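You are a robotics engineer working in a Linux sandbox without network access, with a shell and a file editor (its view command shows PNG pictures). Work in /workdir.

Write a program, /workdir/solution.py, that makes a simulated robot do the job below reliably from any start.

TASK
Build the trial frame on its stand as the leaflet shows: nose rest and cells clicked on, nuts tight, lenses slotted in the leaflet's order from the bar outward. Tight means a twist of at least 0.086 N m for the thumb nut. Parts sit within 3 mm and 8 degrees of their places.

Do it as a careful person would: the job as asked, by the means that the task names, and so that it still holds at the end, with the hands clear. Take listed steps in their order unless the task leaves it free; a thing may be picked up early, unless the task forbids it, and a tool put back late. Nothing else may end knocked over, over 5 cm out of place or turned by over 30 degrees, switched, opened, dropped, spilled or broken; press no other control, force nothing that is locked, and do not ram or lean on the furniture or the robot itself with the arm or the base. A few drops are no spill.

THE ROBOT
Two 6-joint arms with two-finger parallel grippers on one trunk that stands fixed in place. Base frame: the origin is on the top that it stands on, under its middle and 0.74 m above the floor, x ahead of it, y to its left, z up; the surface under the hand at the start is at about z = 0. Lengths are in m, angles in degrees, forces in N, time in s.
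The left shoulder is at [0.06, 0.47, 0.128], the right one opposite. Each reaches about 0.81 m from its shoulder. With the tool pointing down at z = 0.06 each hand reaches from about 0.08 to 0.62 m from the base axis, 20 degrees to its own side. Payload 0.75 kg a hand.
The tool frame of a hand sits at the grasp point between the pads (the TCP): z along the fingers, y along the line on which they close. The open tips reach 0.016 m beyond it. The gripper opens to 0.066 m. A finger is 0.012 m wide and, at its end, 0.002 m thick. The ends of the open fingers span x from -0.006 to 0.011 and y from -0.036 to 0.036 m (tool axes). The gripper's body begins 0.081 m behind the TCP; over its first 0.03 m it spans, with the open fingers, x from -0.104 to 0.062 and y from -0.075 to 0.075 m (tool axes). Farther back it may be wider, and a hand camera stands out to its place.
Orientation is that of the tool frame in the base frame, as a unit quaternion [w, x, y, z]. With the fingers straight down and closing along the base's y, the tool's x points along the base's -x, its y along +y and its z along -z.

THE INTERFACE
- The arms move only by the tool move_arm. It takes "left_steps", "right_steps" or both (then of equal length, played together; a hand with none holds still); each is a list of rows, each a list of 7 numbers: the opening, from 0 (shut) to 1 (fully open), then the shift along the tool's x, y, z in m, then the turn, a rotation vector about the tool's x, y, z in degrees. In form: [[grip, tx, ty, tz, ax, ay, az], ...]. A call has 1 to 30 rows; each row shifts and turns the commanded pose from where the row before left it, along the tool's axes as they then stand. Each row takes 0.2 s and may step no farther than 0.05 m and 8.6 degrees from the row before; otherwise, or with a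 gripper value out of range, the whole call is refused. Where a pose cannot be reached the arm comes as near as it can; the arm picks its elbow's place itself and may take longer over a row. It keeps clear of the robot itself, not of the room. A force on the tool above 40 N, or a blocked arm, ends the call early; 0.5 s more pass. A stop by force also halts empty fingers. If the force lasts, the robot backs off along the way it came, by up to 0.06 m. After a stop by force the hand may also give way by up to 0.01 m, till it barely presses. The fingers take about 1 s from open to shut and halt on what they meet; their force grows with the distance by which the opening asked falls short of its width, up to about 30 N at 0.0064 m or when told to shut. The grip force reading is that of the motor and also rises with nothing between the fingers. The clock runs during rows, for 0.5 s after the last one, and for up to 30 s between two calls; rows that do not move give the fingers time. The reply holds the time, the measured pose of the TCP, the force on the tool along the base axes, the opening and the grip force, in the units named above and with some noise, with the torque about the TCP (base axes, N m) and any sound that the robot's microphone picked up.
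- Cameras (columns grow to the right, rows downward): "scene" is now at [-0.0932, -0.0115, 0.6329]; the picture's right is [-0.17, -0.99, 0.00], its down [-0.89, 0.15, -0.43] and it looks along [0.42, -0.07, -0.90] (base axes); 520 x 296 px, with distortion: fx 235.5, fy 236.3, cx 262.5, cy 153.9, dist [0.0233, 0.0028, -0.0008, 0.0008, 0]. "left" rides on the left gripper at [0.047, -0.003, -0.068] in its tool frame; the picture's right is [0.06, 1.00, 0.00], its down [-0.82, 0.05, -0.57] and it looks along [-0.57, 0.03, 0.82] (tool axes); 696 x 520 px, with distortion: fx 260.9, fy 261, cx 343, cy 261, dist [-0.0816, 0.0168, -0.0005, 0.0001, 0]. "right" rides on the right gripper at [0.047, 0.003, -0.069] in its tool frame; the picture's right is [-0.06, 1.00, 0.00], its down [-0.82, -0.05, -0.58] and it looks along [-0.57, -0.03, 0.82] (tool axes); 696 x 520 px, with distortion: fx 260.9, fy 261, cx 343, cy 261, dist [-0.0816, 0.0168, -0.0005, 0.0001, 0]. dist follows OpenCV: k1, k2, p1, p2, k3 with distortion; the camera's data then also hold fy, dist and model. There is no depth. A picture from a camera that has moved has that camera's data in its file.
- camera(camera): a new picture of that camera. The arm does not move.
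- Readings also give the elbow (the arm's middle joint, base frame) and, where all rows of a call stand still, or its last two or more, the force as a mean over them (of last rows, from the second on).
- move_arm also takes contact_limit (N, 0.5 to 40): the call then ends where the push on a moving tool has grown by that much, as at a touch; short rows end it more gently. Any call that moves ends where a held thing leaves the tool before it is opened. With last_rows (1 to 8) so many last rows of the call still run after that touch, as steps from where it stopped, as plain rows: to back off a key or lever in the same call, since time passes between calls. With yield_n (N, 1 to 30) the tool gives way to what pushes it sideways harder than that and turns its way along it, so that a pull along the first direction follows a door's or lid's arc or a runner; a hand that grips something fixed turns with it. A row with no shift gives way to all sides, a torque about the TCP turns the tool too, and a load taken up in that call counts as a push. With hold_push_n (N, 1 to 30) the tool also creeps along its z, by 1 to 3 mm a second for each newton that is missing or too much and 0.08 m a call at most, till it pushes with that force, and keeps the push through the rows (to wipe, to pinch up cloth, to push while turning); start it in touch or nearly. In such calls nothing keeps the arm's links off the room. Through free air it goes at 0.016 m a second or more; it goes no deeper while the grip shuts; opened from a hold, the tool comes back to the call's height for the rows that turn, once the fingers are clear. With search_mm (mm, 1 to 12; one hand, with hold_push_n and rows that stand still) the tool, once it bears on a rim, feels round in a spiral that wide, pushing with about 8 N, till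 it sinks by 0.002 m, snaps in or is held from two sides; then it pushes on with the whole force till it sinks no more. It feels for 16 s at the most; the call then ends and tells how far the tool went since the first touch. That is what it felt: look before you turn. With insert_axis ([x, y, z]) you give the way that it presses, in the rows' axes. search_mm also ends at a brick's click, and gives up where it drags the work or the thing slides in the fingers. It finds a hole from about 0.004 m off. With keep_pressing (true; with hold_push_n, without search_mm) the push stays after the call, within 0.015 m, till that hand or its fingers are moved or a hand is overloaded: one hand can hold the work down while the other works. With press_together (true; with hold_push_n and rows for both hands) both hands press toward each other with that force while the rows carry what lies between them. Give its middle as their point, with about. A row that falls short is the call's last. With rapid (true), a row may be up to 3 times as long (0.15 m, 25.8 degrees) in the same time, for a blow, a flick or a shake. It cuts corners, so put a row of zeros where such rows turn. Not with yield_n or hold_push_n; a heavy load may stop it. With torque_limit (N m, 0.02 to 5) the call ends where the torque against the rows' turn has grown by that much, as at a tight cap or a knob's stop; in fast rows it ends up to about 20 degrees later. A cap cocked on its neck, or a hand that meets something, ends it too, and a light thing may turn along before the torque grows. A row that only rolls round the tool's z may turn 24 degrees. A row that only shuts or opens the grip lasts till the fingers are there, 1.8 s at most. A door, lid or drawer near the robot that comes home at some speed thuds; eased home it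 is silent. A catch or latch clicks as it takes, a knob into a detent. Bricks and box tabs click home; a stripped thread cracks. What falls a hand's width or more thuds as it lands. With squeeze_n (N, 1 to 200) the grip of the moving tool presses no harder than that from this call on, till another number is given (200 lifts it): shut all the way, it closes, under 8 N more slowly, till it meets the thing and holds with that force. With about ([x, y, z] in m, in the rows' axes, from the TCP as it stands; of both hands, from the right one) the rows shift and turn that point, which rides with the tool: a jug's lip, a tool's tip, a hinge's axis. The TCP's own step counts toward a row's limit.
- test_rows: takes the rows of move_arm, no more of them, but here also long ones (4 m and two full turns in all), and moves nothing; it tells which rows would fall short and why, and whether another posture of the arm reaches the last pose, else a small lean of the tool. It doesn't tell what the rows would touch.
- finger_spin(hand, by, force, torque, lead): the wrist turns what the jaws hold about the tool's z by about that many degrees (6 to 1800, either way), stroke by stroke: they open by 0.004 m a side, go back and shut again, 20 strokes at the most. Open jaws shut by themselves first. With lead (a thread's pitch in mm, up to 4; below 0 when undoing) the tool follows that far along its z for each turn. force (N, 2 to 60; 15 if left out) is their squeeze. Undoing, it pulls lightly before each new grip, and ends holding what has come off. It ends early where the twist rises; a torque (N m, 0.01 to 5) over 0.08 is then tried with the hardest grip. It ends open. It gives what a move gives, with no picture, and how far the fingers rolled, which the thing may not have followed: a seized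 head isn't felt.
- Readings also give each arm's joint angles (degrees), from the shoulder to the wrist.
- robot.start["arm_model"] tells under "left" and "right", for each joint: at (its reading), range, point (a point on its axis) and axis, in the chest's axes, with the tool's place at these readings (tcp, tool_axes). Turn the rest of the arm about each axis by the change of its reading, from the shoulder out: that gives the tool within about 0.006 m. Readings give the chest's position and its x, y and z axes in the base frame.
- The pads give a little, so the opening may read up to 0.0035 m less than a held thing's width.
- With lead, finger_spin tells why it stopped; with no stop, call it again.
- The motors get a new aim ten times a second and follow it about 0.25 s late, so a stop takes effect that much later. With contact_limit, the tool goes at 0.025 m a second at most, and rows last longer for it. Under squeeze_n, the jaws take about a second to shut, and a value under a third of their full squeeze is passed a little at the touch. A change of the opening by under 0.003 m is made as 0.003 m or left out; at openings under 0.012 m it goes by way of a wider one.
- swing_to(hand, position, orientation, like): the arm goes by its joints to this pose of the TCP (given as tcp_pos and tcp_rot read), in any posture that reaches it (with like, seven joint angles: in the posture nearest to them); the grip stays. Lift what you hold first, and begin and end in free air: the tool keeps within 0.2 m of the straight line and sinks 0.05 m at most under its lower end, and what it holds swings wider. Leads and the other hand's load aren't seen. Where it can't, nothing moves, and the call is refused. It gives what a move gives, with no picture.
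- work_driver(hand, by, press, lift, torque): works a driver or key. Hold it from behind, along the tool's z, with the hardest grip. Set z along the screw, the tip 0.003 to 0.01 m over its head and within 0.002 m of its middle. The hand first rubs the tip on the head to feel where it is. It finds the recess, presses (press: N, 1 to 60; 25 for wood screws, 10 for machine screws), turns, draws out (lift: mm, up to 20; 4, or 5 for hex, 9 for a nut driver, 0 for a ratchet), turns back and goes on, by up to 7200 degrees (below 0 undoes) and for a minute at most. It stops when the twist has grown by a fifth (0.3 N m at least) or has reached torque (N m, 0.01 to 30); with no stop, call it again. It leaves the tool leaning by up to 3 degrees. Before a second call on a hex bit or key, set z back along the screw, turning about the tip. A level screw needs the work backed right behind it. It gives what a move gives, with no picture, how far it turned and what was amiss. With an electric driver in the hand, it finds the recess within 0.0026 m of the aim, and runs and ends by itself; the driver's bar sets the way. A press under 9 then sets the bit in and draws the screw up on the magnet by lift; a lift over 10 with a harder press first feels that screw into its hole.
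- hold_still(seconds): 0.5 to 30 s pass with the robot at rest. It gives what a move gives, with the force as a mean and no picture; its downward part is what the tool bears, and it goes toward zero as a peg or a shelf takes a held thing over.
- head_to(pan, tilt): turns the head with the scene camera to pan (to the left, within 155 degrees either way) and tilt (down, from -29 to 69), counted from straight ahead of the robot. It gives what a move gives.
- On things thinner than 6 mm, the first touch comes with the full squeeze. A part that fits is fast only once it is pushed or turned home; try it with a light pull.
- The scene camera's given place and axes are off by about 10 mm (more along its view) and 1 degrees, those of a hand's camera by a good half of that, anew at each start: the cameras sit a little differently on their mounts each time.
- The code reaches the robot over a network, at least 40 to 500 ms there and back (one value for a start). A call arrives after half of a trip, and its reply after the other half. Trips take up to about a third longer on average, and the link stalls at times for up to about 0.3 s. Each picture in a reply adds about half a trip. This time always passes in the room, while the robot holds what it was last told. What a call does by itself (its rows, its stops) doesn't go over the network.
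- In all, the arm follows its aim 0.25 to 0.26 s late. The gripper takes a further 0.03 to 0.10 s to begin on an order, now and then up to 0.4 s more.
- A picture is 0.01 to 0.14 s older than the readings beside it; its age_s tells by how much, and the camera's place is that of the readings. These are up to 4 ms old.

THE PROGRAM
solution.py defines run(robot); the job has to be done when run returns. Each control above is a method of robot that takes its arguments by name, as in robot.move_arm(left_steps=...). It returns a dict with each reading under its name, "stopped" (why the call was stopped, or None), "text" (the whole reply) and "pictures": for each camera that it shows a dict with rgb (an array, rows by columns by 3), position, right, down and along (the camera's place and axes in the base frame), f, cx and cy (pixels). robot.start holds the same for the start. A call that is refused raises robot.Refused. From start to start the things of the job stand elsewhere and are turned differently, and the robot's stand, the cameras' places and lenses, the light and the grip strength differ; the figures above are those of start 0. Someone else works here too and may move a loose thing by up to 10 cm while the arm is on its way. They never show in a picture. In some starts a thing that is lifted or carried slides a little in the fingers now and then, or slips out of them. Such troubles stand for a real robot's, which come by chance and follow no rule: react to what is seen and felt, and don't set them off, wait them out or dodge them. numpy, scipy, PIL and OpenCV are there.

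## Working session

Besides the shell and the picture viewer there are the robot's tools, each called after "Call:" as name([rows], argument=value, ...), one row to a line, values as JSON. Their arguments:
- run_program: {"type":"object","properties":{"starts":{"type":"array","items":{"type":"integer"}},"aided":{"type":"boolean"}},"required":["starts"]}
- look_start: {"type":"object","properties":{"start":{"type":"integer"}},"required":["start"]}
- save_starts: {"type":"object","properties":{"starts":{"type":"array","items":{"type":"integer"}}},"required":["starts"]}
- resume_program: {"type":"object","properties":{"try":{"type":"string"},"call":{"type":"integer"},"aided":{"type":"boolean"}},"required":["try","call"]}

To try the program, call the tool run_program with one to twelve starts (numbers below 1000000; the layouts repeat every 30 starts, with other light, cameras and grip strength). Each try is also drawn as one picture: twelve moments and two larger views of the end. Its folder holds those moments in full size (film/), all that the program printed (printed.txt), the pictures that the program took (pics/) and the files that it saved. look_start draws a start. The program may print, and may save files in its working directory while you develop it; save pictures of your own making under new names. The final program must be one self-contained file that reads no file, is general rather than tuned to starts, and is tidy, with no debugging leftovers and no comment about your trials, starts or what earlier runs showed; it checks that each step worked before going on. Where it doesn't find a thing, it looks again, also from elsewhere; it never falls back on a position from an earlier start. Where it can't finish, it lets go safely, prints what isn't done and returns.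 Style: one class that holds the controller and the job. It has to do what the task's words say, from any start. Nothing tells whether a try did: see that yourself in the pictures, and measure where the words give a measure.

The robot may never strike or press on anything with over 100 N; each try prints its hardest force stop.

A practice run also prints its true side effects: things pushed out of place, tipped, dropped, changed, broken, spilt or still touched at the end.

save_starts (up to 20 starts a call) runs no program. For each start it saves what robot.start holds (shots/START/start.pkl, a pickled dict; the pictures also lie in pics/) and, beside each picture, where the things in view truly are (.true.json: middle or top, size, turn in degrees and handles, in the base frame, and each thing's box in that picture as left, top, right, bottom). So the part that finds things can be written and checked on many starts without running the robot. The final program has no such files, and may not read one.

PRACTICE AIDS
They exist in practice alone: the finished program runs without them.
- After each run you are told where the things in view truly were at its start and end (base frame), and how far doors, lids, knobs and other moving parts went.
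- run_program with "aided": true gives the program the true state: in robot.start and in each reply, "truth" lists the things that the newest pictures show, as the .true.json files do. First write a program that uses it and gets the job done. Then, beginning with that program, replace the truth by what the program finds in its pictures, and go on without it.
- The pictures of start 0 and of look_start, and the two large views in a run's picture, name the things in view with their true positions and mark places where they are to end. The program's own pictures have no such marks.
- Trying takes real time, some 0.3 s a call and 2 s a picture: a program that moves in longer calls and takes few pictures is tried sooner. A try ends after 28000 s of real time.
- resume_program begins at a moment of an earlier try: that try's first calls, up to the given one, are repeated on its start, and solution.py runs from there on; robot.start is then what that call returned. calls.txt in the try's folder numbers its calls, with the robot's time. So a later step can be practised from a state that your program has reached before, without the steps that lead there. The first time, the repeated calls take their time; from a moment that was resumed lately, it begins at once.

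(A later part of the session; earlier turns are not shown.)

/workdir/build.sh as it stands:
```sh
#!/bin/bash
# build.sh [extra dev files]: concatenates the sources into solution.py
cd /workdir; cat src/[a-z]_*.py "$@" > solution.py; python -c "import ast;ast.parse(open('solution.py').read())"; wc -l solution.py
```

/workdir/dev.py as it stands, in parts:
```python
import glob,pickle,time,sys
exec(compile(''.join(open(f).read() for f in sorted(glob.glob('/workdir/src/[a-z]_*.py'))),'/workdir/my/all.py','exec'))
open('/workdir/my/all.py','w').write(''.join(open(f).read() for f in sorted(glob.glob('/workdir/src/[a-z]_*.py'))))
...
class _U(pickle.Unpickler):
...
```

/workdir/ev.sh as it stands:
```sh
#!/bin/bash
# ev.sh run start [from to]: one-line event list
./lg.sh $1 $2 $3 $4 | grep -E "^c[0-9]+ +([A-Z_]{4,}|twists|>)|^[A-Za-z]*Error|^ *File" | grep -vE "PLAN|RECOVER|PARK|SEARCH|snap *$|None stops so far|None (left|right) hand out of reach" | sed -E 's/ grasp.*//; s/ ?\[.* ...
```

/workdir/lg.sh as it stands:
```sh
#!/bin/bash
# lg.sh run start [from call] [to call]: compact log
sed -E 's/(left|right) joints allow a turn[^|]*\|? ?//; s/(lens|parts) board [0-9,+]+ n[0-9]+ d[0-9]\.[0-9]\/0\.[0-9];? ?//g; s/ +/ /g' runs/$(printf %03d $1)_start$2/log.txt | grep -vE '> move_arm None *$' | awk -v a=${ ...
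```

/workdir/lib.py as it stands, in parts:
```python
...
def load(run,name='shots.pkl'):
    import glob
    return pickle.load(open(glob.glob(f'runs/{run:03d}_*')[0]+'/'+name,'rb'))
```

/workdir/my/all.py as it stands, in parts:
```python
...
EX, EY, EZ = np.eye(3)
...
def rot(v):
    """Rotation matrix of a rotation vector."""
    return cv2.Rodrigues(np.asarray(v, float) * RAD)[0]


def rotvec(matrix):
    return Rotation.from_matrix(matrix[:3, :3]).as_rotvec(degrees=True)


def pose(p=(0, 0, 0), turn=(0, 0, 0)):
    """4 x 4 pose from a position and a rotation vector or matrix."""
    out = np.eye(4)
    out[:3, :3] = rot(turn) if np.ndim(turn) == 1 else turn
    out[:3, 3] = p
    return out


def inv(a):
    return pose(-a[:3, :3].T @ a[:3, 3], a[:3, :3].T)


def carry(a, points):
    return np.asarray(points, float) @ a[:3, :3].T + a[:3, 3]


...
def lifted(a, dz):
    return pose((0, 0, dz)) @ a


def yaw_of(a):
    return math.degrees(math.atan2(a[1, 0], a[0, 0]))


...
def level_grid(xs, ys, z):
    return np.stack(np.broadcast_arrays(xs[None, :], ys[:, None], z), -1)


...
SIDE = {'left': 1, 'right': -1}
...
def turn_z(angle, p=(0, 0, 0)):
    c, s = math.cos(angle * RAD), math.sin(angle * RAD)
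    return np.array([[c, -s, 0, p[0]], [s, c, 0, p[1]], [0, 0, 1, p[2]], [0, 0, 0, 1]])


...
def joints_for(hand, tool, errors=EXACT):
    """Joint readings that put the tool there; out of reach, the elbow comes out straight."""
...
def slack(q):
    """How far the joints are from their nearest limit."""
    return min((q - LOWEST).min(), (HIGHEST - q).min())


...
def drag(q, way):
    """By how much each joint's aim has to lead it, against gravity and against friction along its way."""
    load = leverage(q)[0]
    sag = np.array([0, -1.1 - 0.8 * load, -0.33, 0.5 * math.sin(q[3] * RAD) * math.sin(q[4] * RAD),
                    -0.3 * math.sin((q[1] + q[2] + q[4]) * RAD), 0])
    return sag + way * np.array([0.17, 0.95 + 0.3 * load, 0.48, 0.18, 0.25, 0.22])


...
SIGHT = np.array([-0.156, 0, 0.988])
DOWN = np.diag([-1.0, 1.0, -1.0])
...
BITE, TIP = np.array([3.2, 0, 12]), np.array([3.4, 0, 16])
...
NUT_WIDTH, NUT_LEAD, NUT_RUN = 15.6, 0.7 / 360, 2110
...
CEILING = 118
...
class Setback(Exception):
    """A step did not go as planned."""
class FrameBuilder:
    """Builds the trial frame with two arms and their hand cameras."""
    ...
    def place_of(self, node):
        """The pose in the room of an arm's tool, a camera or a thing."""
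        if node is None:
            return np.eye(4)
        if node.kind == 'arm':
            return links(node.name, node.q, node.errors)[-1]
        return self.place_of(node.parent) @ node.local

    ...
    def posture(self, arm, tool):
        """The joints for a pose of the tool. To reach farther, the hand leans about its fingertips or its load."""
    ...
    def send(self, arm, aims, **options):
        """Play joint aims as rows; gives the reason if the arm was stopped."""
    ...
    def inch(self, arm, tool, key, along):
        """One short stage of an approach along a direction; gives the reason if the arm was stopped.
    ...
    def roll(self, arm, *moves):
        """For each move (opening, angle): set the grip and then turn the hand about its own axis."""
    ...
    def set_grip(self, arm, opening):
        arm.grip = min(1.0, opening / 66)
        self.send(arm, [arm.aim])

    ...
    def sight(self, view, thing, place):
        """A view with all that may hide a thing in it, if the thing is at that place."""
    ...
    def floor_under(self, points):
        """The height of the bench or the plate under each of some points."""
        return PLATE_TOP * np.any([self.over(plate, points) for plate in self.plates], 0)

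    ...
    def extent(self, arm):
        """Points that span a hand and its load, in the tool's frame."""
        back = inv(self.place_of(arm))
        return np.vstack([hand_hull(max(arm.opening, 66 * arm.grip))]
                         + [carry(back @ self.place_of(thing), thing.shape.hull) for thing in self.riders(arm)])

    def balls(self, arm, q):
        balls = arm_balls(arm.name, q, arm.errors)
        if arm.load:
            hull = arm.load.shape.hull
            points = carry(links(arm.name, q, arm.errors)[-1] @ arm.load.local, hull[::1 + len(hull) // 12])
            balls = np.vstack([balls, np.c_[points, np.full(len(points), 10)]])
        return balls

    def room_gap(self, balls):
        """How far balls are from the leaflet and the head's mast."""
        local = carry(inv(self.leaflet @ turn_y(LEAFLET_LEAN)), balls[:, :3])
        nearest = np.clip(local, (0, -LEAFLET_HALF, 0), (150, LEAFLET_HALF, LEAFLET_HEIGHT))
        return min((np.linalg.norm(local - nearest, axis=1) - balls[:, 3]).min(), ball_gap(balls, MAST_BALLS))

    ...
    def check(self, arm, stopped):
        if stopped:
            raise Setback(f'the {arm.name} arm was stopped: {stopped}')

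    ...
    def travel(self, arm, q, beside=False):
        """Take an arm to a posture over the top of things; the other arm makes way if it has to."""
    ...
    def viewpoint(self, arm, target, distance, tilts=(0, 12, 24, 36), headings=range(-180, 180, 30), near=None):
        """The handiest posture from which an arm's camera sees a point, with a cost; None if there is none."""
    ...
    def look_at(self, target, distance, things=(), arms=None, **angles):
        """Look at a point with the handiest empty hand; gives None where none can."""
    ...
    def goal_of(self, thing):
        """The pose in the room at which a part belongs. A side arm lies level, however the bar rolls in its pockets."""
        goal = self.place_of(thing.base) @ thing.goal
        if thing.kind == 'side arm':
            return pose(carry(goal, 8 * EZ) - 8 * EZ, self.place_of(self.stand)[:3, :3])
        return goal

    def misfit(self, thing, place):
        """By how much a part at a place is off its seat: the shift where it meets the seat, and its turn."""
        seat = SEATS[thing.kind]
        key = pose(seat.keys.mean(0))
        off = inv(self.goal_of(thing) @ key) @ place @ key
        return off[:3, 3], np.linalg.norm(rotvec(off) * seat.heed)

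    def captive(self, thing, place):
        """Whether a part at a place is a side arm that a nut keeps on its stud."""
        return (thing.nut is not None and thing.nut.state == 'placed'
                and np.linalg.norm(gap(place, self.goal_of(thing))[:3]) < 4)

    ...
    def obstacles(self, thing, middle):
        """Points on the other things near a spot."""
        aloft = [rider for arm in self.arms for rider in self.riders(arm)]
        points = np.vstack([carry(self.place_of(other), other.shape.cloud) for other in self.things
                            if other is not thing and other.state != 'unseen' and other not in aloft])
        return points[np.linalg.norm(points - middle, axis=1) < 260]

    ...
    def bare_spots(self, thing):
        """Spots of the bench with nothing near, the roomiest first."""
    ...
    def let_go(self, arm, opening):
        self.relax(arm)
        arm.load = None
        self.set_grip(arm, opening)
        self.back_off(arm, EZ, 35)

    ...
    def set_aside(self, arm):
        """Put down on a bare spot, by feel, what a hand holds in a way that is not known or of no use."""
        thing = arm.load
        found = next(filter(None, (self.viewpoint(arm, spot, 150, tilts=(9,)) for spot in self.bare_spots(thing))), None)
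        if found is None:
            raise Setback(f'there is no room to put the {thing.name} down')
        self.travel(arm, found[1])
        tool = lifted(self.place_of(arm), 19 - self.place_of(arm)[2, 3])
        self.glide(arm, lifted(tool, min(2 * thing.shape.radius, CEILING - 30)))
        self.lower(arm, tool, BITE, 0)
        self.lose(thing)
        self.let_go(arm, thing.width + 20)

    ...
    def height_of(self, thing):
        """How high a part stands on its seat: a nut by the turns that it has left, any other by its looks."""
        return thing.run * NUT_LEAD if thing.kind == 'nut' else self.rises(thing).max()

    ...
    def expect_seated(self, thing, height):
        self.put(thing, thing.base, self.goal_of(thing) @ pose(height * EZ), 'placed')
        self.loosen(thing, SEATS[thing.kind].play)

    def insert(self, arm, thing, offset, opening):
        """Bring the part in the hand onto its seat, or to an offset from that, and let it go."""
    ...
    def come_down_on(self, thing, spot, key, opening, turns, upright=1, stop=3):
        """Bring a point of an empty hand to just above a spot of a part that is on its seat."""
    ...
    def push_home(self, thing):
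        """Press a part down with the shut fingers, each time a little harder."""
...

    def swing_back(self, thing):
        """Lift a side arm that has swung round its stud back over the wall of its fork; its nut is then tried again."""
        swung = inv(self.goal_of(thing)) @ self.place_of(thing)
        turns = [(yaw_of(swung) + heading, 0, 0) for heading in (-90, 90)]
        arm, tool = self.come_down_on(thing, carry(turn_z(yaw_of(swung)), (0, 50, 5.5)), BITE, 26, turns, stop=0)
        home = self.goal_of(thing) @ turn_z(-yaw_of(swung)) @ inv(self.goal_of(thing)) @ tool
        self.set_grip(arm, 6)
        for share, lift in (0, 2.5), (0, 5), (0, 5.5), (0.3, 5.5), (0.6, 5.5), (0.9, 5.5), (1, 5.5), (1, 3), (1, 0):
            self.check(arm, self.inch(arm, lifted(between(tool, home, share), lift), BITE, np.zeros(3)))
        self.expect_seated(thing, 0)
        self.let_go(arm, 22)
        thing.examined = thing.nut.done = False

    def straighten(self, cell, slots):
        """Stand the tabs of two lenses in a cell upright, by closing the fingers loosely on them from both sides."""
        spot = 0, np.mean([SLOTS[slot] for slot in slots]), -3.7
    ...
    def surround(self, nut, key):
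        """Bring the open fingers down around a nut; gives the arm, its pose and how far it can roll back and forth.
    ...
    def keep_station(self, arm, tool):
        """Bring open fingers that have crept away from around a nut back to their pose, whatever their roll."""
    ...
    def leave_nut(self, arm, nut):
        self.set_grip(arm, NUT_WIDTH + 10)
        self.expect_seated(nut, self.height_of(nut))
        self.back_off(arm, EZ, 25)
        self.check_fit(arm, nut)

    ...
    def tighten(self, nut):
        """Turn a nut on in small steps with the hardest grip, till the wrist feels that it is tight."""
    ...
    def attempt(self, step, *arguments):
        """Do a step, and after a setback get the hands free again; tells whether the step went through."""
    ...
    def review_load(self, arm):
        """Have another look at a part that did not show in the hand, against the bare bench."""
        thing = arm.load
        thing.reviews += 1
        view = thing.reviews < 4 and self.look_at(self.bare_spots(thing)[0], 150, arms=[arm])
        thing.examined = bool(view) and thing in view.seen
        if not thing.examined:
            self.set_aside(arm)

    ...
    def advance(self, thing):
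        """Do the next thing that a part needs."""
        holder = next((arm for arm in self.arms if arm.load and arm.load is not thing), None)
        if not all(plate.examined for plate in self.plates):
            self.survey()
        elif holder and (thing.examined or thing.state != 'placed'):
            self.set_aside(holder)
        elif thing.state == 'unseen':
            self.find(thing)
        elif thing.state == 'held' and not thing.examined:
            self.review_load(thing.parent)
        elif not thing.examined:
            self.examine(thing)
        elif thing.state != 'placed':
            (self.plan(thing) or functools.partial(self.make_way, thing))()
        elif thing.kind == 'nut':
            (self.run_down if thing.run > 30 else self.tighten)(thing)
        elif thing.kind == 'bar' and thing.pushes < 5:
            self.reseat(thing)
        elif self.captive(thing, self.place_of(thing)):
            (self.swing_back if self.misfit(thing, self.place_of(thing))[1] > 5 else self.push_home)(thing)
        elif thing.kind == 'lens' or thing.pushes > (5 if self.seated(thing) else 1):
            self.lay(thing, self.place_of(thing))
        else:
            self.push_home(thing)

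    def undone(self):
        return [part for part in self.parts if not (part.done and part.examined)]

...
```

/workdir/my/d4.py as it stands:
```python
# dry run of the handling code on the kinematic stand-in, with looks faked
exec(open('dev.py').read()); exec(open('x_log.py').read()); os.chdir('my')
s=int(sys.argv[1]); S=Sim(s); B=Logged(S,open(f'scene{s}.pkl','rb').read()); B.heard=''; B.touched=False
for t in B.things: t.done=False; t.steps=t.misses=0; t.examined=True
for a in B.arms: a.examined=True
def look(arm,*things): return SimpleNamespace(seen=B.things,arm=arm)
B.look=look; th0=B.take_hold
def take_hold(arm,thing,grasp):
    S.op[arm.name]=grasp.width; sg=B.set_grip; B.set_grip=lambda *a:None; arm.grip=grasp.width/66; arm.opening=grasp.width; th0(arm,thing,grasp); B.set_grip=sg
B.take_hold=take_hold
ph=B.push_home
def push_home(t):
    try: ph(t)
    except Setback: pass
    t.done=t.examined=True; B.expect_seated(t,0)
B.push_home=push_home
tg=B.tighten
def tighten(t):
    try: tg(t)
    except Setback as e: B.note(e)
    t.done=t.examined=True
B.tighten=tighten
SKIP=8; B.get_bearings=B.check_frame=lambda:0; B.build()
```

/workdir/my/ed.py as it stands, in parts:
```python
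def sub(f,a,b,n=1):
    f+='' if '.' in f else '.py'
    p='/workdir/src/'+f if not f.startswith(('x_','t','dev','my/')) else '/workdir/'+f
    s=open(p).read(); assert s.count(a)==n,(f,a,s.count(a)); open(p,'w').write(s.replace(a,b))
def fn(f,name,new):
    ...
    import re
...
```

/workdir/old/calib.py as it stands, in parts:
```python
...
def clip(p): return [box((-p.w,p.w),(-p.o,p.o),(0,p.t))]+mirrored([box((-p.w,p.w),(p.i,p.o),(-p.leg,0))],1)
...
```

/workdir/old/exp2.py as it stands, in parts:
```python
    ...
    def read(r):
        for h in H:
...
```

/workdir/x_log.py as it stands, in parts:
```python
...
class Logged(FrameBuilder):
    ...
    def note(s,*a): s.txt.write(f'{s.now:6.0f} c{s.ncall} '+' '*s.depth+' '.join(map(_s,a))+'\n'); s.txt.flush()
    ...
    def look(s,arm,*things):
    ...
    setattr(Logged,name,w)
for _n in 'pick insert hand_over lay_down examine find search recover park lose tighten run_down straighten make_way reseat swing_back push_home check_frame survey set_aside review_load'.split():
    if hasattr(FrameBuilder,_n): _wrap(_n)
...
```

```bash
cd /workdir && sed -i "s/^SKIP=8; /B.examine=lambda t:setattr(t,'examined',True); SKIP=8; /" my/d4.py && timeout 500 python my/d4.py 3 2>&1 | tail -5; tail -3 my/log.txt | cut -c1-200; grep -c station my/log.txt; grep -E "SETBACK|INSERT" my/log.txt | cut -c1-80
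cat > x_exp.py <<'E'
RESUME='/workdir/runs/030_start89/states/520.pkl'
def experiment(B):
    def truth(): B.note('   truth',[(t['name'][:6],t['centre'],t.get('tilt'),t.get('yaw')) for t in B.truth if t['name'] in('bridge bar','side arm','thumb nut','stand')])
    B.parts[4].examined=False
    for k in range(14):
        t=B.undone()[0]
        if t.kind=='lens': break
        B.attempt(B.advance,t); truth()
E
./build.sh x_log.py x_exp.py; sed -n 520,521p runs/030_start89/calls.txt | cut -c1-100
```

```text
   564 c582  sits True [0. 0. 0.] 0.00 [0.]
   564 c582 PARK left
   565 c583 PARK right
4
     8 c11 INSERT right bar [0. 0. 0. 0. 0. 0.] 23.80
    50 c50 INSERT right nose rest [0. 0. 0. 0. 0. 0.] 35.50
   109 c103 INSERT right left cell [0. 0. 0. 0. 0. 0.] 60.40
   156 c154 INSERT right right cell [0. 0. 0. 0. 0. 0.] 30.70
   191 c196 INSERT left left side arm [0. 0. 0. 0. 0. 0.] 22.80
   215 c222 INSERT left right side arm [0. 0. 0. 0. 0. 0.] 22.80
   240 c249 INSERT left left nut [  0.   0.   0.   0.   0. 150.] 29.60
   348 c352 INSERT left right nut [0. 0. 0. 0. 0. 0.] 29.60
   455 c451 INSERT right red lens [0. 0. 8. 0. 0. 0.] 16.70
   476 c475 INSERT right black lens [0. 0. 9. 0. 0. 0.] 16.70
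   496 c499 INSERT right yellow lens [0. 0. 8. 0. 0. 0.] 16.70
   514 c522 INSERT right blue lens [ 0.  0. 10.  0.  0.  0.] 16.70
   533 c546 INSERT right green lens [0. 0. 8. 0. 0. 0.] 16.70
   552 c569 INSERT right white lens [ 0.  0. 10.  0.  0.  0.] 16.70
2673 solution.py
520 863.2 s camera
521 866.1 s move_arm
```

Call:
resume_program(try="030_start89", call=520, aided=true)

```text
start 89: the program ran to its end; ended at 981 s after 66 calls; force stops 0; side effects: trial temple0 is still touched; picture: runs/032_start89/film.png
truly, at the start (base frame, m): trial frame stand middle [0.256, -0.023, 0.041], turned 174.0 degrees; bridge bar middle [0.383, -0.25, 0.032], turned -79.0 degrees; side arm middle [0.334, 0.29, 0.033], turned -90.0 degrees; side arm middle [0.334, 0.252, 0.033], turned -90.0 degrees; minus sphere lens middle [0.314, -0.261, 0.038], turned -79.0 degrees; plus sphere lens middle [0.243, -0.212, 0.038], turned -79.0 degrees; minus cylinder lens middle [0.266, -0.333, 0.038], turned -79.0 degrees; plus cylinder lens middle [0.302, -0.2, 0.038], turned -79.0 degrees; filter lens middle [0.255, -0.272, 0.038], turned -79.0 degrees; prism lens middle [0.325, -0.322, 0.038], turned -79.0 degrees; nose rest middle [0.263, 0.172, 0.016], turned 159.0 degrees; lens cell middle [0.402, 0.155, 0.042], turned -90.0 degrees; thumb nut middle [0.414, 0.222, 0.014], turned -116.0 degrees; lens cell middle [0.336, 0.155, 0.042], turned -90.0 degrees; thumb nut middle [0.393, 0.091, 0.006], turned 72.0 degrees; trial lens board middle [0.322, -0.262, 0.012], turned -79.0 degrees
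truly, at the end (base frame, m): trial frame stand middle [0.254, -0.021, 0.041], turned 175.0 degrees; bridge bar middle [0.255, -0.391, 0.249], turned -160.0 degrees; side arm middle [0.328, -0.431, 0.261], turned -173.0 degrees; side arm middle [0.174, -0.099, 0.049], turned 171.0 degrees; minus sphere lens middle [0.313, -0.261, 0.038], turned -79.0 degrees; plus sphere lens middle [0.243, -0.212, 0.038], turned -79.0 degrees; minus cylinder lens middle [0.266, -0.333, 0.038], turned -79.0 degrees; plus cylinder lens middle [0.301, -0.2, 0.038], turned -79.0 degrees; filter lens middle [0.254, -0.273, 0.038], turned -79.0 degrees; prism lens middle [0.325, -0.322, 0.038], turned -79.0 degrees; nose rest middle [0.26, -0.396, 0.236], turned -160.0 degrees; lens cell middle [0.229, -0.39, 0.214], turned -160.0 degrees; thumb nut middle [0.316, -0.368, 0.277], turned -84.0 degrees; lens cell middle [0.288, -0.369, 0.23], turned -160.0 degrees; thumb nut middle [0.393, 0.091, 0.006], turned 72.0 degrees; frame parts board middle [0.336, 0.21, 0.035], turned -90.0 degrees
```

```bash
cd /workdir && cut -c1-230 runs/032_start89/log.txt | grep -vE "^ *[0-9]+ c[0-9]+ +(lower|aside)" | head -60
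```

```text
   863 c0 EXAMINE left side arm
   863 c0  PARK left
   872 c3  #1 R stand 61,62 n505 d1.4/0.3; parts board 64,66 n300 d2.3/0.2
   876 c5  #2 R parts board 70,69 n334 d0.9/0.2; stand 50 n186 d0.3/0.2; lens board 75,74 n272 d0.5/0.2
   881 c7  #3 R lens board 70,72 n424 d1.0/0.3; stand 62,62 n322 d0.4/0.4
   881 c7    truth [[bridge,[0.26,0.01,0.08],0,175.00],[side a,[0.31,-0.06,0.07],0,160.00],[side a,[0.18,-0.05,0.07],0,175.00],[thumb ,[0.33,0.00,0.09],0,-110.00],[thumb ,[0.39,0.09,0.01],0,72.00]]
   881 c7 SWING_BACK left side arm
   886 c9  #4 R stand 69,69 n508 d0.6/0.1; lens board 70,70 n311 d0.7/0.1; bar 51,58 n361 d0.6/0.4; left side arm 68,68 n187 d0.9/0.3
   888 c11  #5 R stand 67,68 n531 d0.3/0.1; lens board 68,68 n300 d0.4/0.0; bar 54,60 n376 d0.3/0.1; left side arm 69,69 n185 d0.3/0.4
   912 c29    truth [[bridge,[0.26,0.01,0.08],0,175.00],[side a,[0.31,-0.06,0.07],0,160.00],[side a,[0.18,-0.05,0.07],0,175.00],[thumb ,[0.33,0.00,0.09],0,-110.00],[thumb ,[0.39,0.09,0.01],0,72.00]]
   912 c29 EXAMINE left side arm
   915 c31  #6 R lens board 74,74 n610 d1.5/0.1; stand 69,73 n266 d1.2/0.1; parts board 72 n172 d1.0/0.1
   919 c33  #7 R stand 59,59 n358 d0.9/0.1; parts board 72,72 n304 d0.9/0.1
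   924 c35  #8 R stand 52,52 n474 d0.7/0.1; parts board 71,71 n401 d0.6/0.0; lens board 63,62 n536 d0.6/0.1
   924 c35    truth [[bridge,[0.26,-0.01,0.07],11,-173.00],[side a,[0.32,-0.06,0.07],11,175.00],[side a,[0.17,-0.10,0.05],29,171.00],[thumb ,[0.32,0.00,0.10],11,-95.00],[thumb ,[0.39,0.09,0.01],0,72.00]]
   924 c35 PLAN left side arm 0.7s
   924 c35 PICK right left side arm grasp[ 0.  55.   5.5]z[ 0. -0. -1.]y[-1.  0.  0.] [0. 0. 0. 0. 0. 0.] 32.80
   935 c38  #9 R lens board 66,66 n490 d0.6/0.1; stand 68,69 n535 d0.6/0.1; left side arm 60,59 n261 d0.6/1.3
   938 c40  #10 R lens board 68,67 n476 d0.2/0.0; stand 64,64 n527 d0.3/0.1; left side arm 59,59 n285 d0.5/0.2
   956 c54  opening 8.10
   958 c56  #11 R stand 60,60 n432 d0.3/0.1; lens board 61,61 n243 d0.4/0.0; left side arm 53,53 n268 d0.5/0.3
   958 c56    truth [[bridge,[0.26,-0.01,0.10],10,-172.00],[side a,[0.32,-0.06,0.09],10,176.00],[side a,[0.17,-0.10,0.05],29,171.00],[thumb ,[0.32,0.00,0.12],10,-94.00],[thumb ,[0.39,0.09,0.01],0,72.00]]
   958 c56 PLAN left side arm 0.0s
   958 c56 INSERT right left side arm [0. 0. 0. 0. 0. 0.] 22.80
   961 c58  #12 R stand 58,58 n489 d0.4/0.1; lens board 54 n135 d0.2/0.1; left side arm 50,51 n265 d0.1/0.1; !bar 15,21 n348
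   961 c58 SETBACK the bar is not as it was
   961 c58 RECOVER
   963 c59    truth [[bridge,[0.26,-0.01,0.13],1,-172.00],[side a,[0.32,-0.06,0.12],1,175.00],[side a,[0.17,-0.10,0.05],29,171.00],[thumb ,[0.33,0.00,0.14],1,-95.00],[thumb ,[0.39,0.09,0.01],0,72.00]]
   963 c59 EXAMINE bar
   963 c59  PARK right
   971 c62  #13 L stand 68,68 n572 d0.7/0.2; lens board 66,67 n335 d1.1/0.2
   976 c64  #14 L stand 68,68 n442 d0.7/0.2; lens board 64,64 n375 d1.1/0.2; parts board 64,64 n515 d1.6/0.2
   980 c66  #15 L parts board 61,61 n509 d0.8/0.1; stand 64,65 n415 d0.4/0.1
   980 c66  LOSE bar
   980 c66    truth [[bridge,[0.26,-0.39,0.25],16,-160.00],[side a,[0.33,-0.43,0.26],16,-173.00],[side a,[0.17,-0.10,0.05],29,171.00],[thumb ,[0.32,-0.37,0.28],16,-84.00],[thumb ,[0.39,0.09,0.01],0,72.00]]
   980 c66 SET_ASIDE right
   980 c66 SETBACK there is no room to put the left side arm down
   980 c66 RECOVER
   980 c66    truth [[bridge,[0.26,-0.39,0.25],16,-160.00],[side a,[0.33,-0.43,0.26],16,-173.00],[side a,[0.17,-0.10,0.05],29,171.00],[thumb ,[0.32,-0.37,0.28],16,-84.00],[thumb ,[0.39,0.09,0.01],0,72.00]]
   980 c66 SET_ASIDE right
   980 c66 SETBACK there is no room to put the left side arm down
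   980 c66 RECOVER
   980 c66    truth [[bridge,[0.26,-0.39,0.25],16,-160.00],[side a,[0.33,-0.43,0.26],16,-173.00],[side a,[0.17,-0.10,0.05],29,171.00],[thumb ,[0.32,-0.37,0.28],16,-84.00],[thumb ,[0.39,0.09,0.01],0,72.00]]
   980 c66 SET_ASIDE right
   980 c66 SETBACK there is no room to put the left side arm down
   980 c66 RECOVER
   980 c66    truth [[bridge,[0.26,-0.39,0.25],16,-160.00],[side a,[0.33,-0.43,0.26],16,-173.00],[side a,[0.17,-0.10,0.05],29,171.00],[thumb ,[0.32,-0.37,0.28],16,-84.00],[thumb ,[0.39,0.09,0.01],0,72.00]]
   980 c66 SET_ASIDE right
   980 c66 SETBACK there is no room to put the left side arm down
   980 c66 RECOVER
   980 c66    truth [[bridge,[0.26,-0.39,0.25],16,-160.00],[side a,[0.33,-0.43,0.26],16,-173.00],[side a,[0.17,-0.10,0.05],29,171.00],[thumb ,[0.32,-0.37,0.28],16,-84.00],[thumb ,[0.39,0.09,0.01],0,72.00]]
   980 c66 SET_ASIDE right
   980 c66 SETBACK there is no room to put the left side arm down
   980 c66 RECOVER
   980 c66    truth [[bridge,[0.26,-0.39,0.25],16,-160.00],[side a,[0.33,-0.43,0.26],16,-173.00],[side a,[0.17,-0.10,0.05],29,171.00],[thumb ,[0.32,-0.37,0.28],16,-84.00],[thumb ,[0.39,0.09,0.01],0,72.00]]
   980 c66 SET_ASIDE right
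   980 c66 SETBACK there is no room to put the left side arm down
   980 c66 RECOVER
   980 c66    truth [[bridge,[0.26,-0.39,0.25],16,-160.00],[side a,[0.33,-0.43,0.26],16,-173.00],[side a,[0.17,-0.10,0.05],29,171.00],[thumb ,[0.32,-0.37,0.28],16,-84.00],[thumb ,[0.39,0.09,0.01],0,72.00]]
   980 c66 SET_ASIDE right
```

```bash
cd /workdir && cat > my/q44.py <<'E'
exec(open('/workdir/dev.py').read())
B=FrameBuilder.__new__(FrameBuilder); B.__dict__=_U(open('/workdir/runs/032_start89/states/66.pkl','rb')).load(); FrameBuilder.note=lambda *a:0
arm=B.arms[1]; t=arm.load; print(t.name,t.shape.radius,arm.q)
S=B.bare_spots(t); print(S)
for p in B.plates: print(p.name,B.place_of(p)[:3,3])
print(B.leaflet[:3,3])
for spot in S:
    for h in range(-180,180,60):
        axes=rot((0,0,h))@DOWN; tool=pose(spot-axes@(150*SIGHT+arm.mount[:3,3]),axes); sight=axes@SIGHT
        low=max(0,CEILING-15-carry(tool,B.extent(arm))[:,2].min()); q=joints_for(arm.name,pose(low*sight/sight[2])@tool,arm.errors)
        print(h,'%.0f %.0f %.0f'%(low,slack(q),B.room_gap(B.balls(arm,q))),end=' | ')
    print()
E
python my/q44.py
```

```text
left side arm 71.64681061448152 [  9.58 -25.05 105.28   0.17  87.71  89.71]
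[array([150., 150.,   0.])]
stand [259. -20.   0.]
parts board [340.77 210.75   0.  ]
lens board [ 326.13 -261.09    0.  ]
[465.  50.   0.]
-180 65 -16 33 | -120 65 -16 31 | -60 65 -16 56 | 0 65 -16 60 | 60 65 -16 56 | 120 65 -16 47 | 
```

```bash
cd /workdir && cat > my/e5.py <<'E'
import sys; sys.path.insert(0,'/workdir/my')
from ed import *
fn('j_plan','bare_spots','''
    def bare_spots(self, thing, aside=0):
        """Spots with nothing near in the middle of the bench, or some way to its left, the roomiest first."""
        middle = np.array([230, aside, 0])
        points = self.obstacles(thing, middle)[::9, :2]
        offsets = level_grid(np.arange(-80, 190, 15.0), np.arange(-150, 151, 15.0), 0).reshape(-1, 3)
        spots, needed = middle + offsets, thing.shape.radius + 15
        room = np.linalg.norm(spots[:, None, :2] - points, axis=2).min(1, initial=200)
        room[(self.floor_under(spots) > 0) | (np.linalg.norm(offsets, axis=1) > 200)] = 0
        best = np.argsort(np.abs(offsets).sum(1) / 8 - np.minimum(room, needed + 45))
        return [spots[k] for k in best if room[k] >= min(0.9 * room.max(), needed)][:40:8]

    def over_bare_spot(self, arm):
        """Take a hand, with its fingers down and its load, over a bare spot of the bench."""
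        for aside in 0, 120, 240:
            for spot in self.bare_spots(arm.load, aside * SIDE[arm.name]):
                if found := self.viewpoint(arm, spot, 150, tilts=(9,)):
                    self.travel(arm, found[1])
                    return
        raise Setback(f'there is no bare spot for the {arm.load.name}')
''')
sub('k_hands','''        found = next(filter(None, (self.viewpoint(arm, spot, 150, tilts=(9,)) for spot in self.bare_spots(thing))), None)
        if found is None:
            raise Setback(f'there is no room to put the {thing.name} down')
        self.travel(arm, found[1])
''','''        self.over_bare_spot(arm)
''')
sub('l_job','''        view = thing.reviews < 4 and self.look_at(self.bare_spots(thing)[0], 150, arms=[arm])
        thing.examined = bool(view) and thing in view.seen
''','''        self.over_bare_spot(arm)
        thing.examined = thing.reviews < 4 and thing in self.look(arm).seen
''')
fn('k_hands','run_down','''
    def spin(self, nut, angle, grip):
        """Run a nut down its stud by an angle, or back up, stroke by stroke."""
        arm, tool, back, forth = self.surround(nut, np.array([0.3, 0, 16]))
        count = math.ceil(abs(angle) / (forth - back))
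        stroke, nut.done = angle // count, False
        self.roll(arm, (NUT_WIDTH + 10, back if angle > 0 else forth))
        for k in range(count):
            self.keep_station(arm, lifted(tool, -k * stroke * NUT_LEAD))
            nut.run -= stroke
            self.roll(arm, (grip, stroke), (grip, 0), (NUT_WIDTH + 8, -stroke))
        self.leave_nut(arm, nut)
''')
sub('l_job','''        elif thing.kind == 'nut':
            (self.run_down if thing.run > 30 else self.tighten)(thing)
''','''        elif thing.kind == 'nut' and thing.run > 30:
            self.spin(thing, min(thing.run, 1100), NUT_WIDTH - 2.5)
        elif thing.kind == 'nut':
            self.tighten(thing)
''')
sub('l_job','''        elif self.captive(thing, self.place_of(thing)):
            (self.swing_back if self.misfit(thing, self.place_of(thing))[1] > 5 else self.push_home)(thing)
''','''        elif self.captive(thing, self.place_of(thing)):
            self.right_side_arm(thing)
''')
sub('k_hands','''    def swing_back(self, thing):
        """Lift a side arm that has swung round its stud back over the wall of its fork; its nut is then tried again."""
''','''    def right_side_arm(self, thing):
        """Set right a side arm that has its nut on. If it is out of its fork, the nut is undone some turns first."""
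        if self.misfit(thing, self.place_of(thing))[1] < 5:
            self.push_home(thing)
        elif thing.nut.run < 900:
            thing.examined = False
            self.spin(thing.nut, -1200, NUT_WIDTH - 5)
        else:
            self.swing_back(thing)

    def swing_back(self, thing):
        """Lift a side arm that has swung round its stud back over the wall of its fork."""
''')
fn('k_hands','swing_back','''
    def swing_back(self, thing):
        """Tip up a side arm that has swung round its stud, and bring it back over the wall of its fork."""
        angle = yaw_of(inv(self.goal_of(thing)) @ self.place_of(thing))
        turns = [(angle + heading, 0, 0) for heading in (-90, 90)]
        arm, tool = self.come_down_on(thing, carry(turn_z(angle), (0, 55, 5.5)), BITE, 26, turns, stop=0)
        goal = self.goal_of(thing)
        grasp = inv(goal @ turn_z(angle)) @ tool
        self.set_grip(arm, 6)
        for share, tip in (1, 3), (1, 6), (1, 7), (0.7, 7), (0.4, 7), (0.1, 7), (0, 7), (0, 4), (0, 1):
            self.check(arm, self.inch(arm, goal @ turn_z(share * angle) @ pose(turn=tip * EX) @ grasp, BITE, np.zeros(3)))
        self.expect_seated(thing, 0)
        self.let_go(arm, 22)
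        thing.examined = False
''')
sub('x_log','tighten run_down','tighten spin')
E
python my/e5.py; sed -i 's/s\/RUN_DOWN\/run\//s\/SPIN\/run\//' ev.sh; sed -i "s/def truth(): .*/def truth():\n        B.snap(B.arms[1]); B.note('   truth',[(t['name'][:6],str(t['centre']),t.get('tilt'),t.get('yaw')) for t in B.truth if t['name'] in('bridge bar','side arm','thumb nut')])/" x_exp.py; cat x_exp.py; ./build.sh x_log.py x_exp.py
```

```text
RESUME='/workdir/runs/030_start89/states/520.pkl'
def experiment(B):
    def truth():
        B.snap(B.arms[1]); B.note('   truth',[(t['name'][:6],str(t['centre']),t.get('tilt'),t.get('yaw')) for t in B.truth if t['name'] in('bridge bar','side arm','thumb nut')])
    B.parts[4].examined=False
    for k in range(14):
        t=B.undone()[0]
        if t.kind=='lens': break
        B.attempt(B.advance,t); truth()
2695 solution.py
```

Call:
resume_program(try="030_start89", call=520, aided=true)

```text
start 89: the program ran to its end; ended at 1317 s after 292 calls; force stops 0; side effects: none; picture: runs/033_start89/film.png
truly, at the start (base frame, m): trial frame stand middle [0.256, -0.023, 0.041], turned 174.0 degrees; bridge bar middle [0.383, -0.25, 0.032], turned -79.0 degrees; side arm middle [0.334, 0.29, 0.033], turned -90.0 degrees; side arm middle [0.334, 0.252, 0.033], turned -90.0 degrees; minus sphere lens middle [0.314, -0.261, 0.038], turned -79.0 degrees; plus sphere lens middle [0.243, -0.212, 0.038], turned -79.0 degrees; minus cylinder lens middle [0.266, -0.333, 0.038], turned -79.0 degrees; plus cylinder lens middle [0.302, -0.2, 0.038], turned -79.0 degrees; filter lens middle [0.255, -0.272, 0.038], turned -79.0 degrees; prism lens middle [0.325, -0.322, 0.038], turned -79.0 degrees; nose rest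 middle [0.263, 0.172, 0.016], turned 159.0 degrees; lens cell middle [0.402, 0.155, 0.042], turned -90.0 degrees; thumb nut middle [0.414, 0.222, 0.014], turned -116.0 degrees; lens cell middle [0.336, 0.155, 0.042], turned -90.0 degrees; thumb nut middle [0.393, 0.091, 0.006], turned 72.0 degrees; trial lens board middle [0.322, -0.262, 0.012], turned -79.0 degrees
truly, at the end (base frame, m): trial frame stand middle [0.289, -0.03, 0.041], turned -168.0 degrees; bridge bar middle [0.282, -0.001, 0.076], turned -168.0 degrees; side arm middle [0.353, -0.046, 0.055], turned -176.0 degrees; side arm middle [0.227, -0.079, 0.067], turned -167.0 degrees; minus sphere lens middle [0.313, -0.261, 0.038], turned -79.0 degrees; plus sphere lens middle [0.243, -0.212, 0.038], turned -79.0 degrees; minus cylinder lens middle [0.266, -0.333, 0.038], turned -79.0 degrees; plus cylinder lens middle [0.301, -0.2, 0.038], turned -79.0 degrees; filter lens middle [0.254, -0.273, 0.038], turned -79.0 degrees; prism lens middle [0.325, -0.322, 0.038], turned -79.0 degrees; nose rest middle [0.283, -0.006, 0.062], turned -167.0 degrees; lens cell middle [0.248, 0.004, 0.048], turned -168.0 degrees; thumb nut middle [0.35, 0.014, 0.088], turned 46.0 degrees; lens cell middle [0.31, 0.017, 0.048], turned -167.0 degrees; thumb nut middle [0.393, 0.091, 0.006], turned 72.0 degrees; trial frame leaflet middle [0.554, 0.041, 0.133], turned -91.0 degrees
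```

```bash
cd /workdir && cut -c1-200 runs/033_start89/log.txt | grep -vE "^ *[0-9]+ c[0-9]+ +(lower|aside|#|PARK|PLAN|RECOVER)" | sed -E 's/^ *[0-9]+ //; s/ +/ /g; s/\[bridge.*0,175.00\],\[side a,\[0.3/[s[0.3/' | awk '/station/{sub(/^c[0-9]+ /,""); sub(/stationed/,"=>"); sub(/station/,""); printf "%s",$0; next} {print ""; printf "%s",$0}' | cut -c1-900 | head -50
```

```text
c0 EXAMINE left side arm
c8 truth [[s[0.306, -0.058, 0.067],0,160.00],[side a,[0.182, -0.048, 0.067],0,175.00],[thumb ,[0.327, 0.003, 0.086],0,-110.00],[thumb ,[0.393, 0
c8 SPIN left nut -1200 10.60 [-0.5 -0.8 -3. ] [0.1 0.1 1.9]=> [-0.4 -0.6 -5. ] [-1. -1. -1.6] [0.7 1.8 4.3] [-0.4 -0.3 -3.5] [-0.5 -0.8 0.9]=> [0.2 0.5 0.1] [-0.3 0.9 2.7] [0.9 0.2 0.8] [-1. 0.3 -0.5] [ 1.4 -0.1 -2.8]=> [-0.9 -0.1 -0.2] [-0.4 0.9 2.9] [-0.2 -1.1 -2.9]=> [-0.3 0.1 3.6] [0.4 0.2 3.4]=> [ 0.1 0.2 -0.2] [0.1 0.2 2. ]=> [-0. -0.3 -0.5] [-0.4 -0.8 0.9]=> [ 0.1 -0.1 1.3] [0.2 0.8 1.1] [-0.8 -2.7 -2.6] [0.5 1.3 1.9] [ 0.1 0. -4.7]=> [0.1 0.4 3.9] [0.3 0.9 5.7] [ 0.6 -0.6 -2.6]=> [-0.6 -0.2 -0.7] [-1. 0.6 1.1] [ 1.3 -0.4 0.2] [-0.8 0. -3.2] [ 0.4 -1. -1.9]=> [-0.6 0.3 -0.7] [-1.4 0.9 1.1] [ 0.5 -1. -3.1] [-0.6 -0.1 -1.8]=> [-0.2 0.4 1. ] [0.5 0.7 1.9] [ 0.4 -1.1 -2.4] [-0.9 0.9 1.6] [ 0.9 -0.6 -1.5]=> [-0.6 0.1 0.3]
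c91 sits True [-0. -0. 2.2] 0.89 [2.2]
c92 truth [[s[0.311, -0.056, 0.056],12,166.00],[side a,[0.182, -0.049, 0.067],0,176.00],[thumb ,[0.326, 0.003, 0.088],0,32.00],[thumb ,[0.393, 0
c92 EXAMINE left side arm
c99 truth [[s[0.311, -0.056, 0.056],12,166.00],[side a,[0.182, -0.049, 0.067],0,176.00],[thumb ,[0.326, 0.003, 0.088],0,32.00],[thumb ,[0.393, 0
c99 SWING_BACK left side arm
c121 > move_arm stopped in row 2 (right hand): the held thing left the tool; the commanded pose is now the measured one stopped in row 2 (right hand): the held thing left the tool; the comma
c121 SETBACK the right arm was stopped: stopped in row 2 (right hand): the held thing left the tool; the commanded pose is now the measured one
c123 truth [[bridge,[0.258, 0.009, 0.076],0,176.00],[side a,[0.313, -0.055, 0.055],12,166.00],[side a,[0.184, -0.051, 0.067],0,176.00],[thumb ,[0.328, 0.004, 0.088],0,33.00],[thumb ,[0.393, 
c123 SWING_BACK left side arm
c153 truth [[bridge,[0.263, 0.008, 0.076],0,178.00],[side a,[0.32, -0.053, 0.055],12,169.00],[side a,[0.191, -0.054, 0.067],0,178.00],[thumb ,[0.333, 0.006, 0.088],0,35.00],[thumb ,[0.393, 0
c153 EXAMINE left side arm
c160 truth [[bridge,[0.263, 0.008, 0.076],0,178.00],[side a,[0.32, -0.053, 0.055],12,169.00],[side a,[0.191, -0.054, 0.067],0,178.00],[thumb ,[0.333, 0.006, 0.088],0,35.00],[thumb ,[0.393, 0
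c160 SWING_BACK left side arm
c189 truth [[bridge,[0.269, 0.001, 0.076],0,-176.00],[side a,[0.332, -0.054, 0.055],12,175.00],[side a,[0.204, -0.067, 0.067],0,-176.00],[thumb ,[0.339, 0.006, 0.088],0,38.00],[thumb ,[0.393
c189 EXAMINE left side arm
c196 truth [[bridge,[0.269, 0.001, 0.076],0,-176.00],[side a,[0.332, -0.054, 0.055],12,175.00],[side a,[0.204, -0.067, 0.067],0,-176.00],[thumb ,[0.339, 0.006, 0.088],0,38.00],[thumb ,[0.393
c196 SWING_BACK left side arm
c219 truth [[bridge,[0.273, 0.003, 0.076],0,-174.00],[side a,[0.337, -0.049, 0.056],12,175.00],[side a,[0.211, -0.069, 0.067],0,-174.00],[thumb ,[0.343, 0.011, 0.088],0,41.00],[thumb ,[0.393
c219 EXAMINE left side arm
c226 truth [[bridge,[0.273, 0.003, 0.076],0,-174.00],[side a,[0.337, -0.049, 0.056],12,175.00],[side a,[0.211, -0.069, 0.067],0,-174.00],[thumb ,[0.343, 0.011, 0.088],0,41.00],[thumb ,[0.393
c226 SWING_BACK left side arm
c249 truth [[bridge,[0.276, 0.002, 0.076],0,-171.00],[side a,[0.345, -0.048, 0.055],12,-180.00],[side a,[0.217, -0.073, 0.067],0,-171.00],[thumb ,[0.345, 0.012, 0.088],0,44.00],[thumb ,[0.39
c249 EXAMINE left side arm
c256 truth [[bridge,[0.276, 0.002, 0.076],0,-171.00],[side a,[0.345, -0.048, 0.055],12,-180.00],[side a,[0.217, -0.073, 0.067],0,-171.00],[thumb ,[0.345, 0.012, 0.088],0,44.00],[thumb ,[0.39
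c256 SWING_BACK left side arm
c285 truth [[bridge,[0.282, -0.001, 0.076],0,-168.00],[side a,[0.353, -0.046, 0.055],12,-176.00],[side a,[0.227, -0.079, 0.067],0,-167.00],[thumb ,[0.35, 0.014, 0.088],0,46.00],[thumb ,[0.39
c285 EXAMINE left side arm
c292 truth [[bridge,[0.282, -0.001, 0.076],0,-168.00],[side a,[0.353, -0.046, 0.055],12,-176.00],[side a,[0.227, -0.079, 0.067],0,-167.00],[thumb ,[0.35, 0.014, 0.088],0,46.00],[thumb ,[0.39
c292 END
```

```bash
cd /workdir && grep -E "stroke|shut|turned|before" runs/031_start89/log.txt | sed -E 's/^ *[0-9]+ c[0-9]+ +//; s/ +/ /g; s/lean.*head/h/; s/op [0-9.]+//' | head -64 | cut -c1-70 | paste - - | column -t -s$'\t' | cut -c1-150; grep -n "def drag" -A14 src/d_arms.py; sed -n 44,48p runs/033_start89/calls.txt
```

```text
114:def drag(q, way):
115-    """By how much each joint's aim has to lead it, against gravity and against friction along its way."""
116-    load = leverage(q)[0]
117-    sag = np.array([0, -1.1 - 0.8 * load, -0.33, 0.5 * math.sin(q[3] * RAD) * math.sin(q[4] * RAD),
118-                    -0.3 * math.sin((q[1] + q[2] + q[4]) * RAD), 0])
119-    return sag + way * np.array([0.17, 0.95 + 0.3 * load, 0.48, 0.18, 0.25, 0.22])
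120-
121-
122-def between(a, b, share):
123-    return nudge(a, gap(b, a) * share)
124-
125-
126-def pointing(direction, side):
127-    """Axes with z along a direction and x as nearly as may be toward a side."""
128-    z = unit(direction)
44 90.8 s move_arm
45 92.0 s move_arm
46 93.2 s move_arm
47 93.6 s camera
48 95.2 s move_armbash: column: command not found
```

```bash
cd /workdir && grep -E "stroke|shut|turned|before" runs/031_start89/log.txt | sed -E 's/^ *[0-9]+ c[0-9]+ +//; s/ +/ /g; s/lean.*head/h/; s/op [0-9.]+//; s/axis //' | head -60 | cut -c1-66 | paste - - ; ls runs/033_start89 | head; python - <<'E'
import json,glob
print(open('/workdir/runs/033_start89/calls.txt').read()[-200:])
E
```

```text
before [ 0.8 -0.5 7.2] h -179.97  [0.1 0.2 0. ]	stroke [ 0.3 -0.8 6.7] h -145.46  [-1.1 2. -1.6]
shut [ 1.1 -0.3 6.7] h -145.20  [ 1.2 -1.7 1.6]	turned [ 1. -0.6 6.7] h 151.24  [-1.5 2.8 0.2]
stroke [ 1.2 -0.4 5.8] h -145.43  [ 2.2 -4.4 0.9]	stroke [ 1.3 -0.4 5.7] h -145.67  [ 3. -4.9 2.1]
stroke [ 1.3 -0.5 5.7] h -145.44  [ 2.2 -4.1 0.9]	stroke [ 1.2 -0.4 5.4] h -145.43  [ 1.5 -2.5 1.1]
stroke [ 1.4 -0.5 5.5] h -145.55  [ 1.6 -3.4 0.8]	shut [ 1.4 -0.5 5.5] h -144.85  [ 0.7 -0.5 -0.1]
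turned [ 1.5 -0.9 5.6] h 151.41  [-0.8 1.3 -0.1]	stroke [ 1.6 -0.6 5.6] h -145.33  [ 1.2 -1.7 1.6]
stroke [ 1.4 -0.6 6. ] h -145.77  [ 1.2 -3.8 1.2]	stroke [ 1.6 -0.7 6.2] h -145.22  [ 1.5 -3.3 0.6]
stroke [ 1.4 -1.2 6.1] h -145.54  [-4.6 6.5 -2.9]	stroke [ 1.2 -0.6 6.5] h -145.32  [ 0.8 -2.4 1.9]
shut [ 1. -0.2 6.5] h -144.95  [ 1.4 -3.2 2. ]	turned [ 1.2 -0.2 6.4] h 151.35  [0.7 0.1 0.4]
stroke [ 1.3 -0.5 6.5] h -145.33  [ 1.6 -2.3 1. ]	stroke [ 1.5 -0.3 6.4] h -145.76  [ 0.2 -1.4 -0.3]
stroke [ 1.4 -0.2 6.2] h -145.78  [ 3.4 -4.9 1.9]	stroke [ 1.2 -0.1 7. ] h -145.43  [ 2.2 -4.7 2.5]
stroke [ 1.3 -0.4 6.1] h -145.43  [ 1.6 -3. 1.2]	shut [ 1.2 -0.6 6. ] h -144.84  [ 1.8 -2.9 1.9]
turned [ 1.3 -0.5 6. ] h 151.34  [0.2 1.9 0.2]	stroke [ 1.3 -0.5 6.6] h -145.44  [ 2.9 -4.5 1.6]
stroke [ 1.2 -0.1 7. ] h -145.63  [ 1.5 -4.7 3. ]	before [ 0.8 -0. 5.1] h -179.96  [ 0.1 0.6 -1.6]
stroke [1. 0.2 5.5] h -145.67  [ 1. -1.5 -1. ]	stroke [0.9 0.1 5.8] h -145.78  [ 0.9 -1.9 -0.6]
stroke [0.8 0.2 6.2] h -145.69  [ 3.5 -3.7 0.3]	shut [0.8 0.1 6.2] h -145.05  [ 1.4 -5.3 0.1]
turned [ 0.7 -0.1 6.4] h 152.22  [ 2.1 -3.2 0.4]	stroke [ 0.7 -0.3 6.9] h -145.65  [ 2.4 -5. 1.1]
stroke [0.5 0. 6.9] h -145.76  [ 3.2 -6. 0.5]	stroke [ 0.5 -0.1 7.2] h -145.62  [ 4. -6.7 2. ]
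stroke [ 1.2 -0.6 8.3] h -145.66  [-2.6 6.4 -2.2]	stroke [ 0.6 -0.2 8.4] h -145.77  [-1.8 2.7 -1. ]
shut [ 1. -0.6 9.1] h -145.13  [-3.5 6.7 -0.5]	turned [ 0.6 -0.3 8.7] h 152.43  [-2.9 4.4 0.4]
stroke [ 0.8 -0.3 9. ] h -145.66  [-3.2 6.3 -2.4]	stroke [ 0.8 -0.3 8.6] h -145.62  [ 0.6 -0.6 0. ]
stroke [ 0.5 -0.1 7.4] h -145.21  [ 3.9 -6.1 2.1]	stroke [ 0.4 -0.2 8.5] h -145.28  [ 2.5 -4.5 0.3]
stroke [ 0.9 -0.2 10. ] h -145.63  [-1.5 2.5 -1. ]	shut [ 1. -0.4 10.3] h -145.04  [-2.4 5.5 0.2]
turned [0.6 0.2 9.8] h 152.21  [ 4.9 -7.5 6.3]	stroke [0.5 0. 9.9] h -145.44  [-1.7 3.7 -1.6]
stroke [ 0.6 -0.1 10.4] h -145.52  [-0.7 1.2 0.2]	stroke [ 0.8 -0.4 10.7] h -145.64  [-2.5 5. -2.6]
stroke [ 0.9 -0.1 11. ] h -145.86  [-2.8 4.2 -1.2]	
calls.txt
film
film.png
log.pkl
log.txt
pics
printed.txt
solution.py
states
 s move_arm
804 1303.4 s move_arm
805 1303.7 s camera
806 1305.7 s move_arm
807 1306.1 s camera
808 1310.1 s move_arm
809 1310.4 s camera
810 1314.4 s move_arm
811 1314.7 s camera
812 1316.9 s camera
```

```bash
cd /workdir && cat > my/e6.py <<'E'
import sys; sys.path.insert(0,'/workdir/my')
from ed import *
fn('k_hands','keep_station','''
    def keep_station(self, arm, tool):
        """Lean the joints' aims against the way that a rolling hand has crept from its pose."""
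        self.note('station', carry(self.place_of(arm), 16 * EZ) - carry(tool, 16 * EZ))
        q = self.posture(arm, tool)
        arm.way = np.clip(2 * (q - arm.q), -0.5, 0.5)
        self.send(arm, [np.r_[(q + drag(q, arm.way) + arm.offset)[:5], arm.aim[5]]])
''')
fn('k_hands','swing_back','''
    def swing_back(self, thing):
        """Tip up a side arm that has swung round its stud, and bring it back over the wall of its fork."""
        swung, pinch = inv(self.goal_of(thing)) @ self.place_of(thing), (0, 55, 5.5)
        (pitch, _, angle), spot = rotvec(swung), carry(swung, pinch) - self.height_of(thing) * EZ
        arm, tool = self.come_down_on(thing, spot, BITE, 26, [(angle - 90, 0, 0), (angle + 90, 0, 0)], stop=0)
        self.set_grip(arm, 5)
        stages = [(1, tip) for tip in np.linspace(pitch, 10, 7)[1:]] + [(share, 10) for share in (0.7, 0.4, 0.1, 0)]
        for share, tip in stages + [(0, 7), (0, 4), (0, 2)]:
            at = carry(self.goal_of(thing) @ turn_z(share * angle) @ pose(turn=tip * EX), pinch)
            axes = rot((share - 1) * angle * EZ) @ tool[:3, :3]
            self.check(arm, self.inch(arm, pose(at, axes) @ pose(-BITE), BITE, EZ * (share == 1)))
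        self.expect_seated(thing, 0)
        self.let_go(arm, 22)
        thing.examined = False
''')
E
python my/e6.py; sed -i 's/range(14)/range(13)/' x_exp.py; ./build.sh x_log.py x_exp.py
```

```text
2691 solution.py
```

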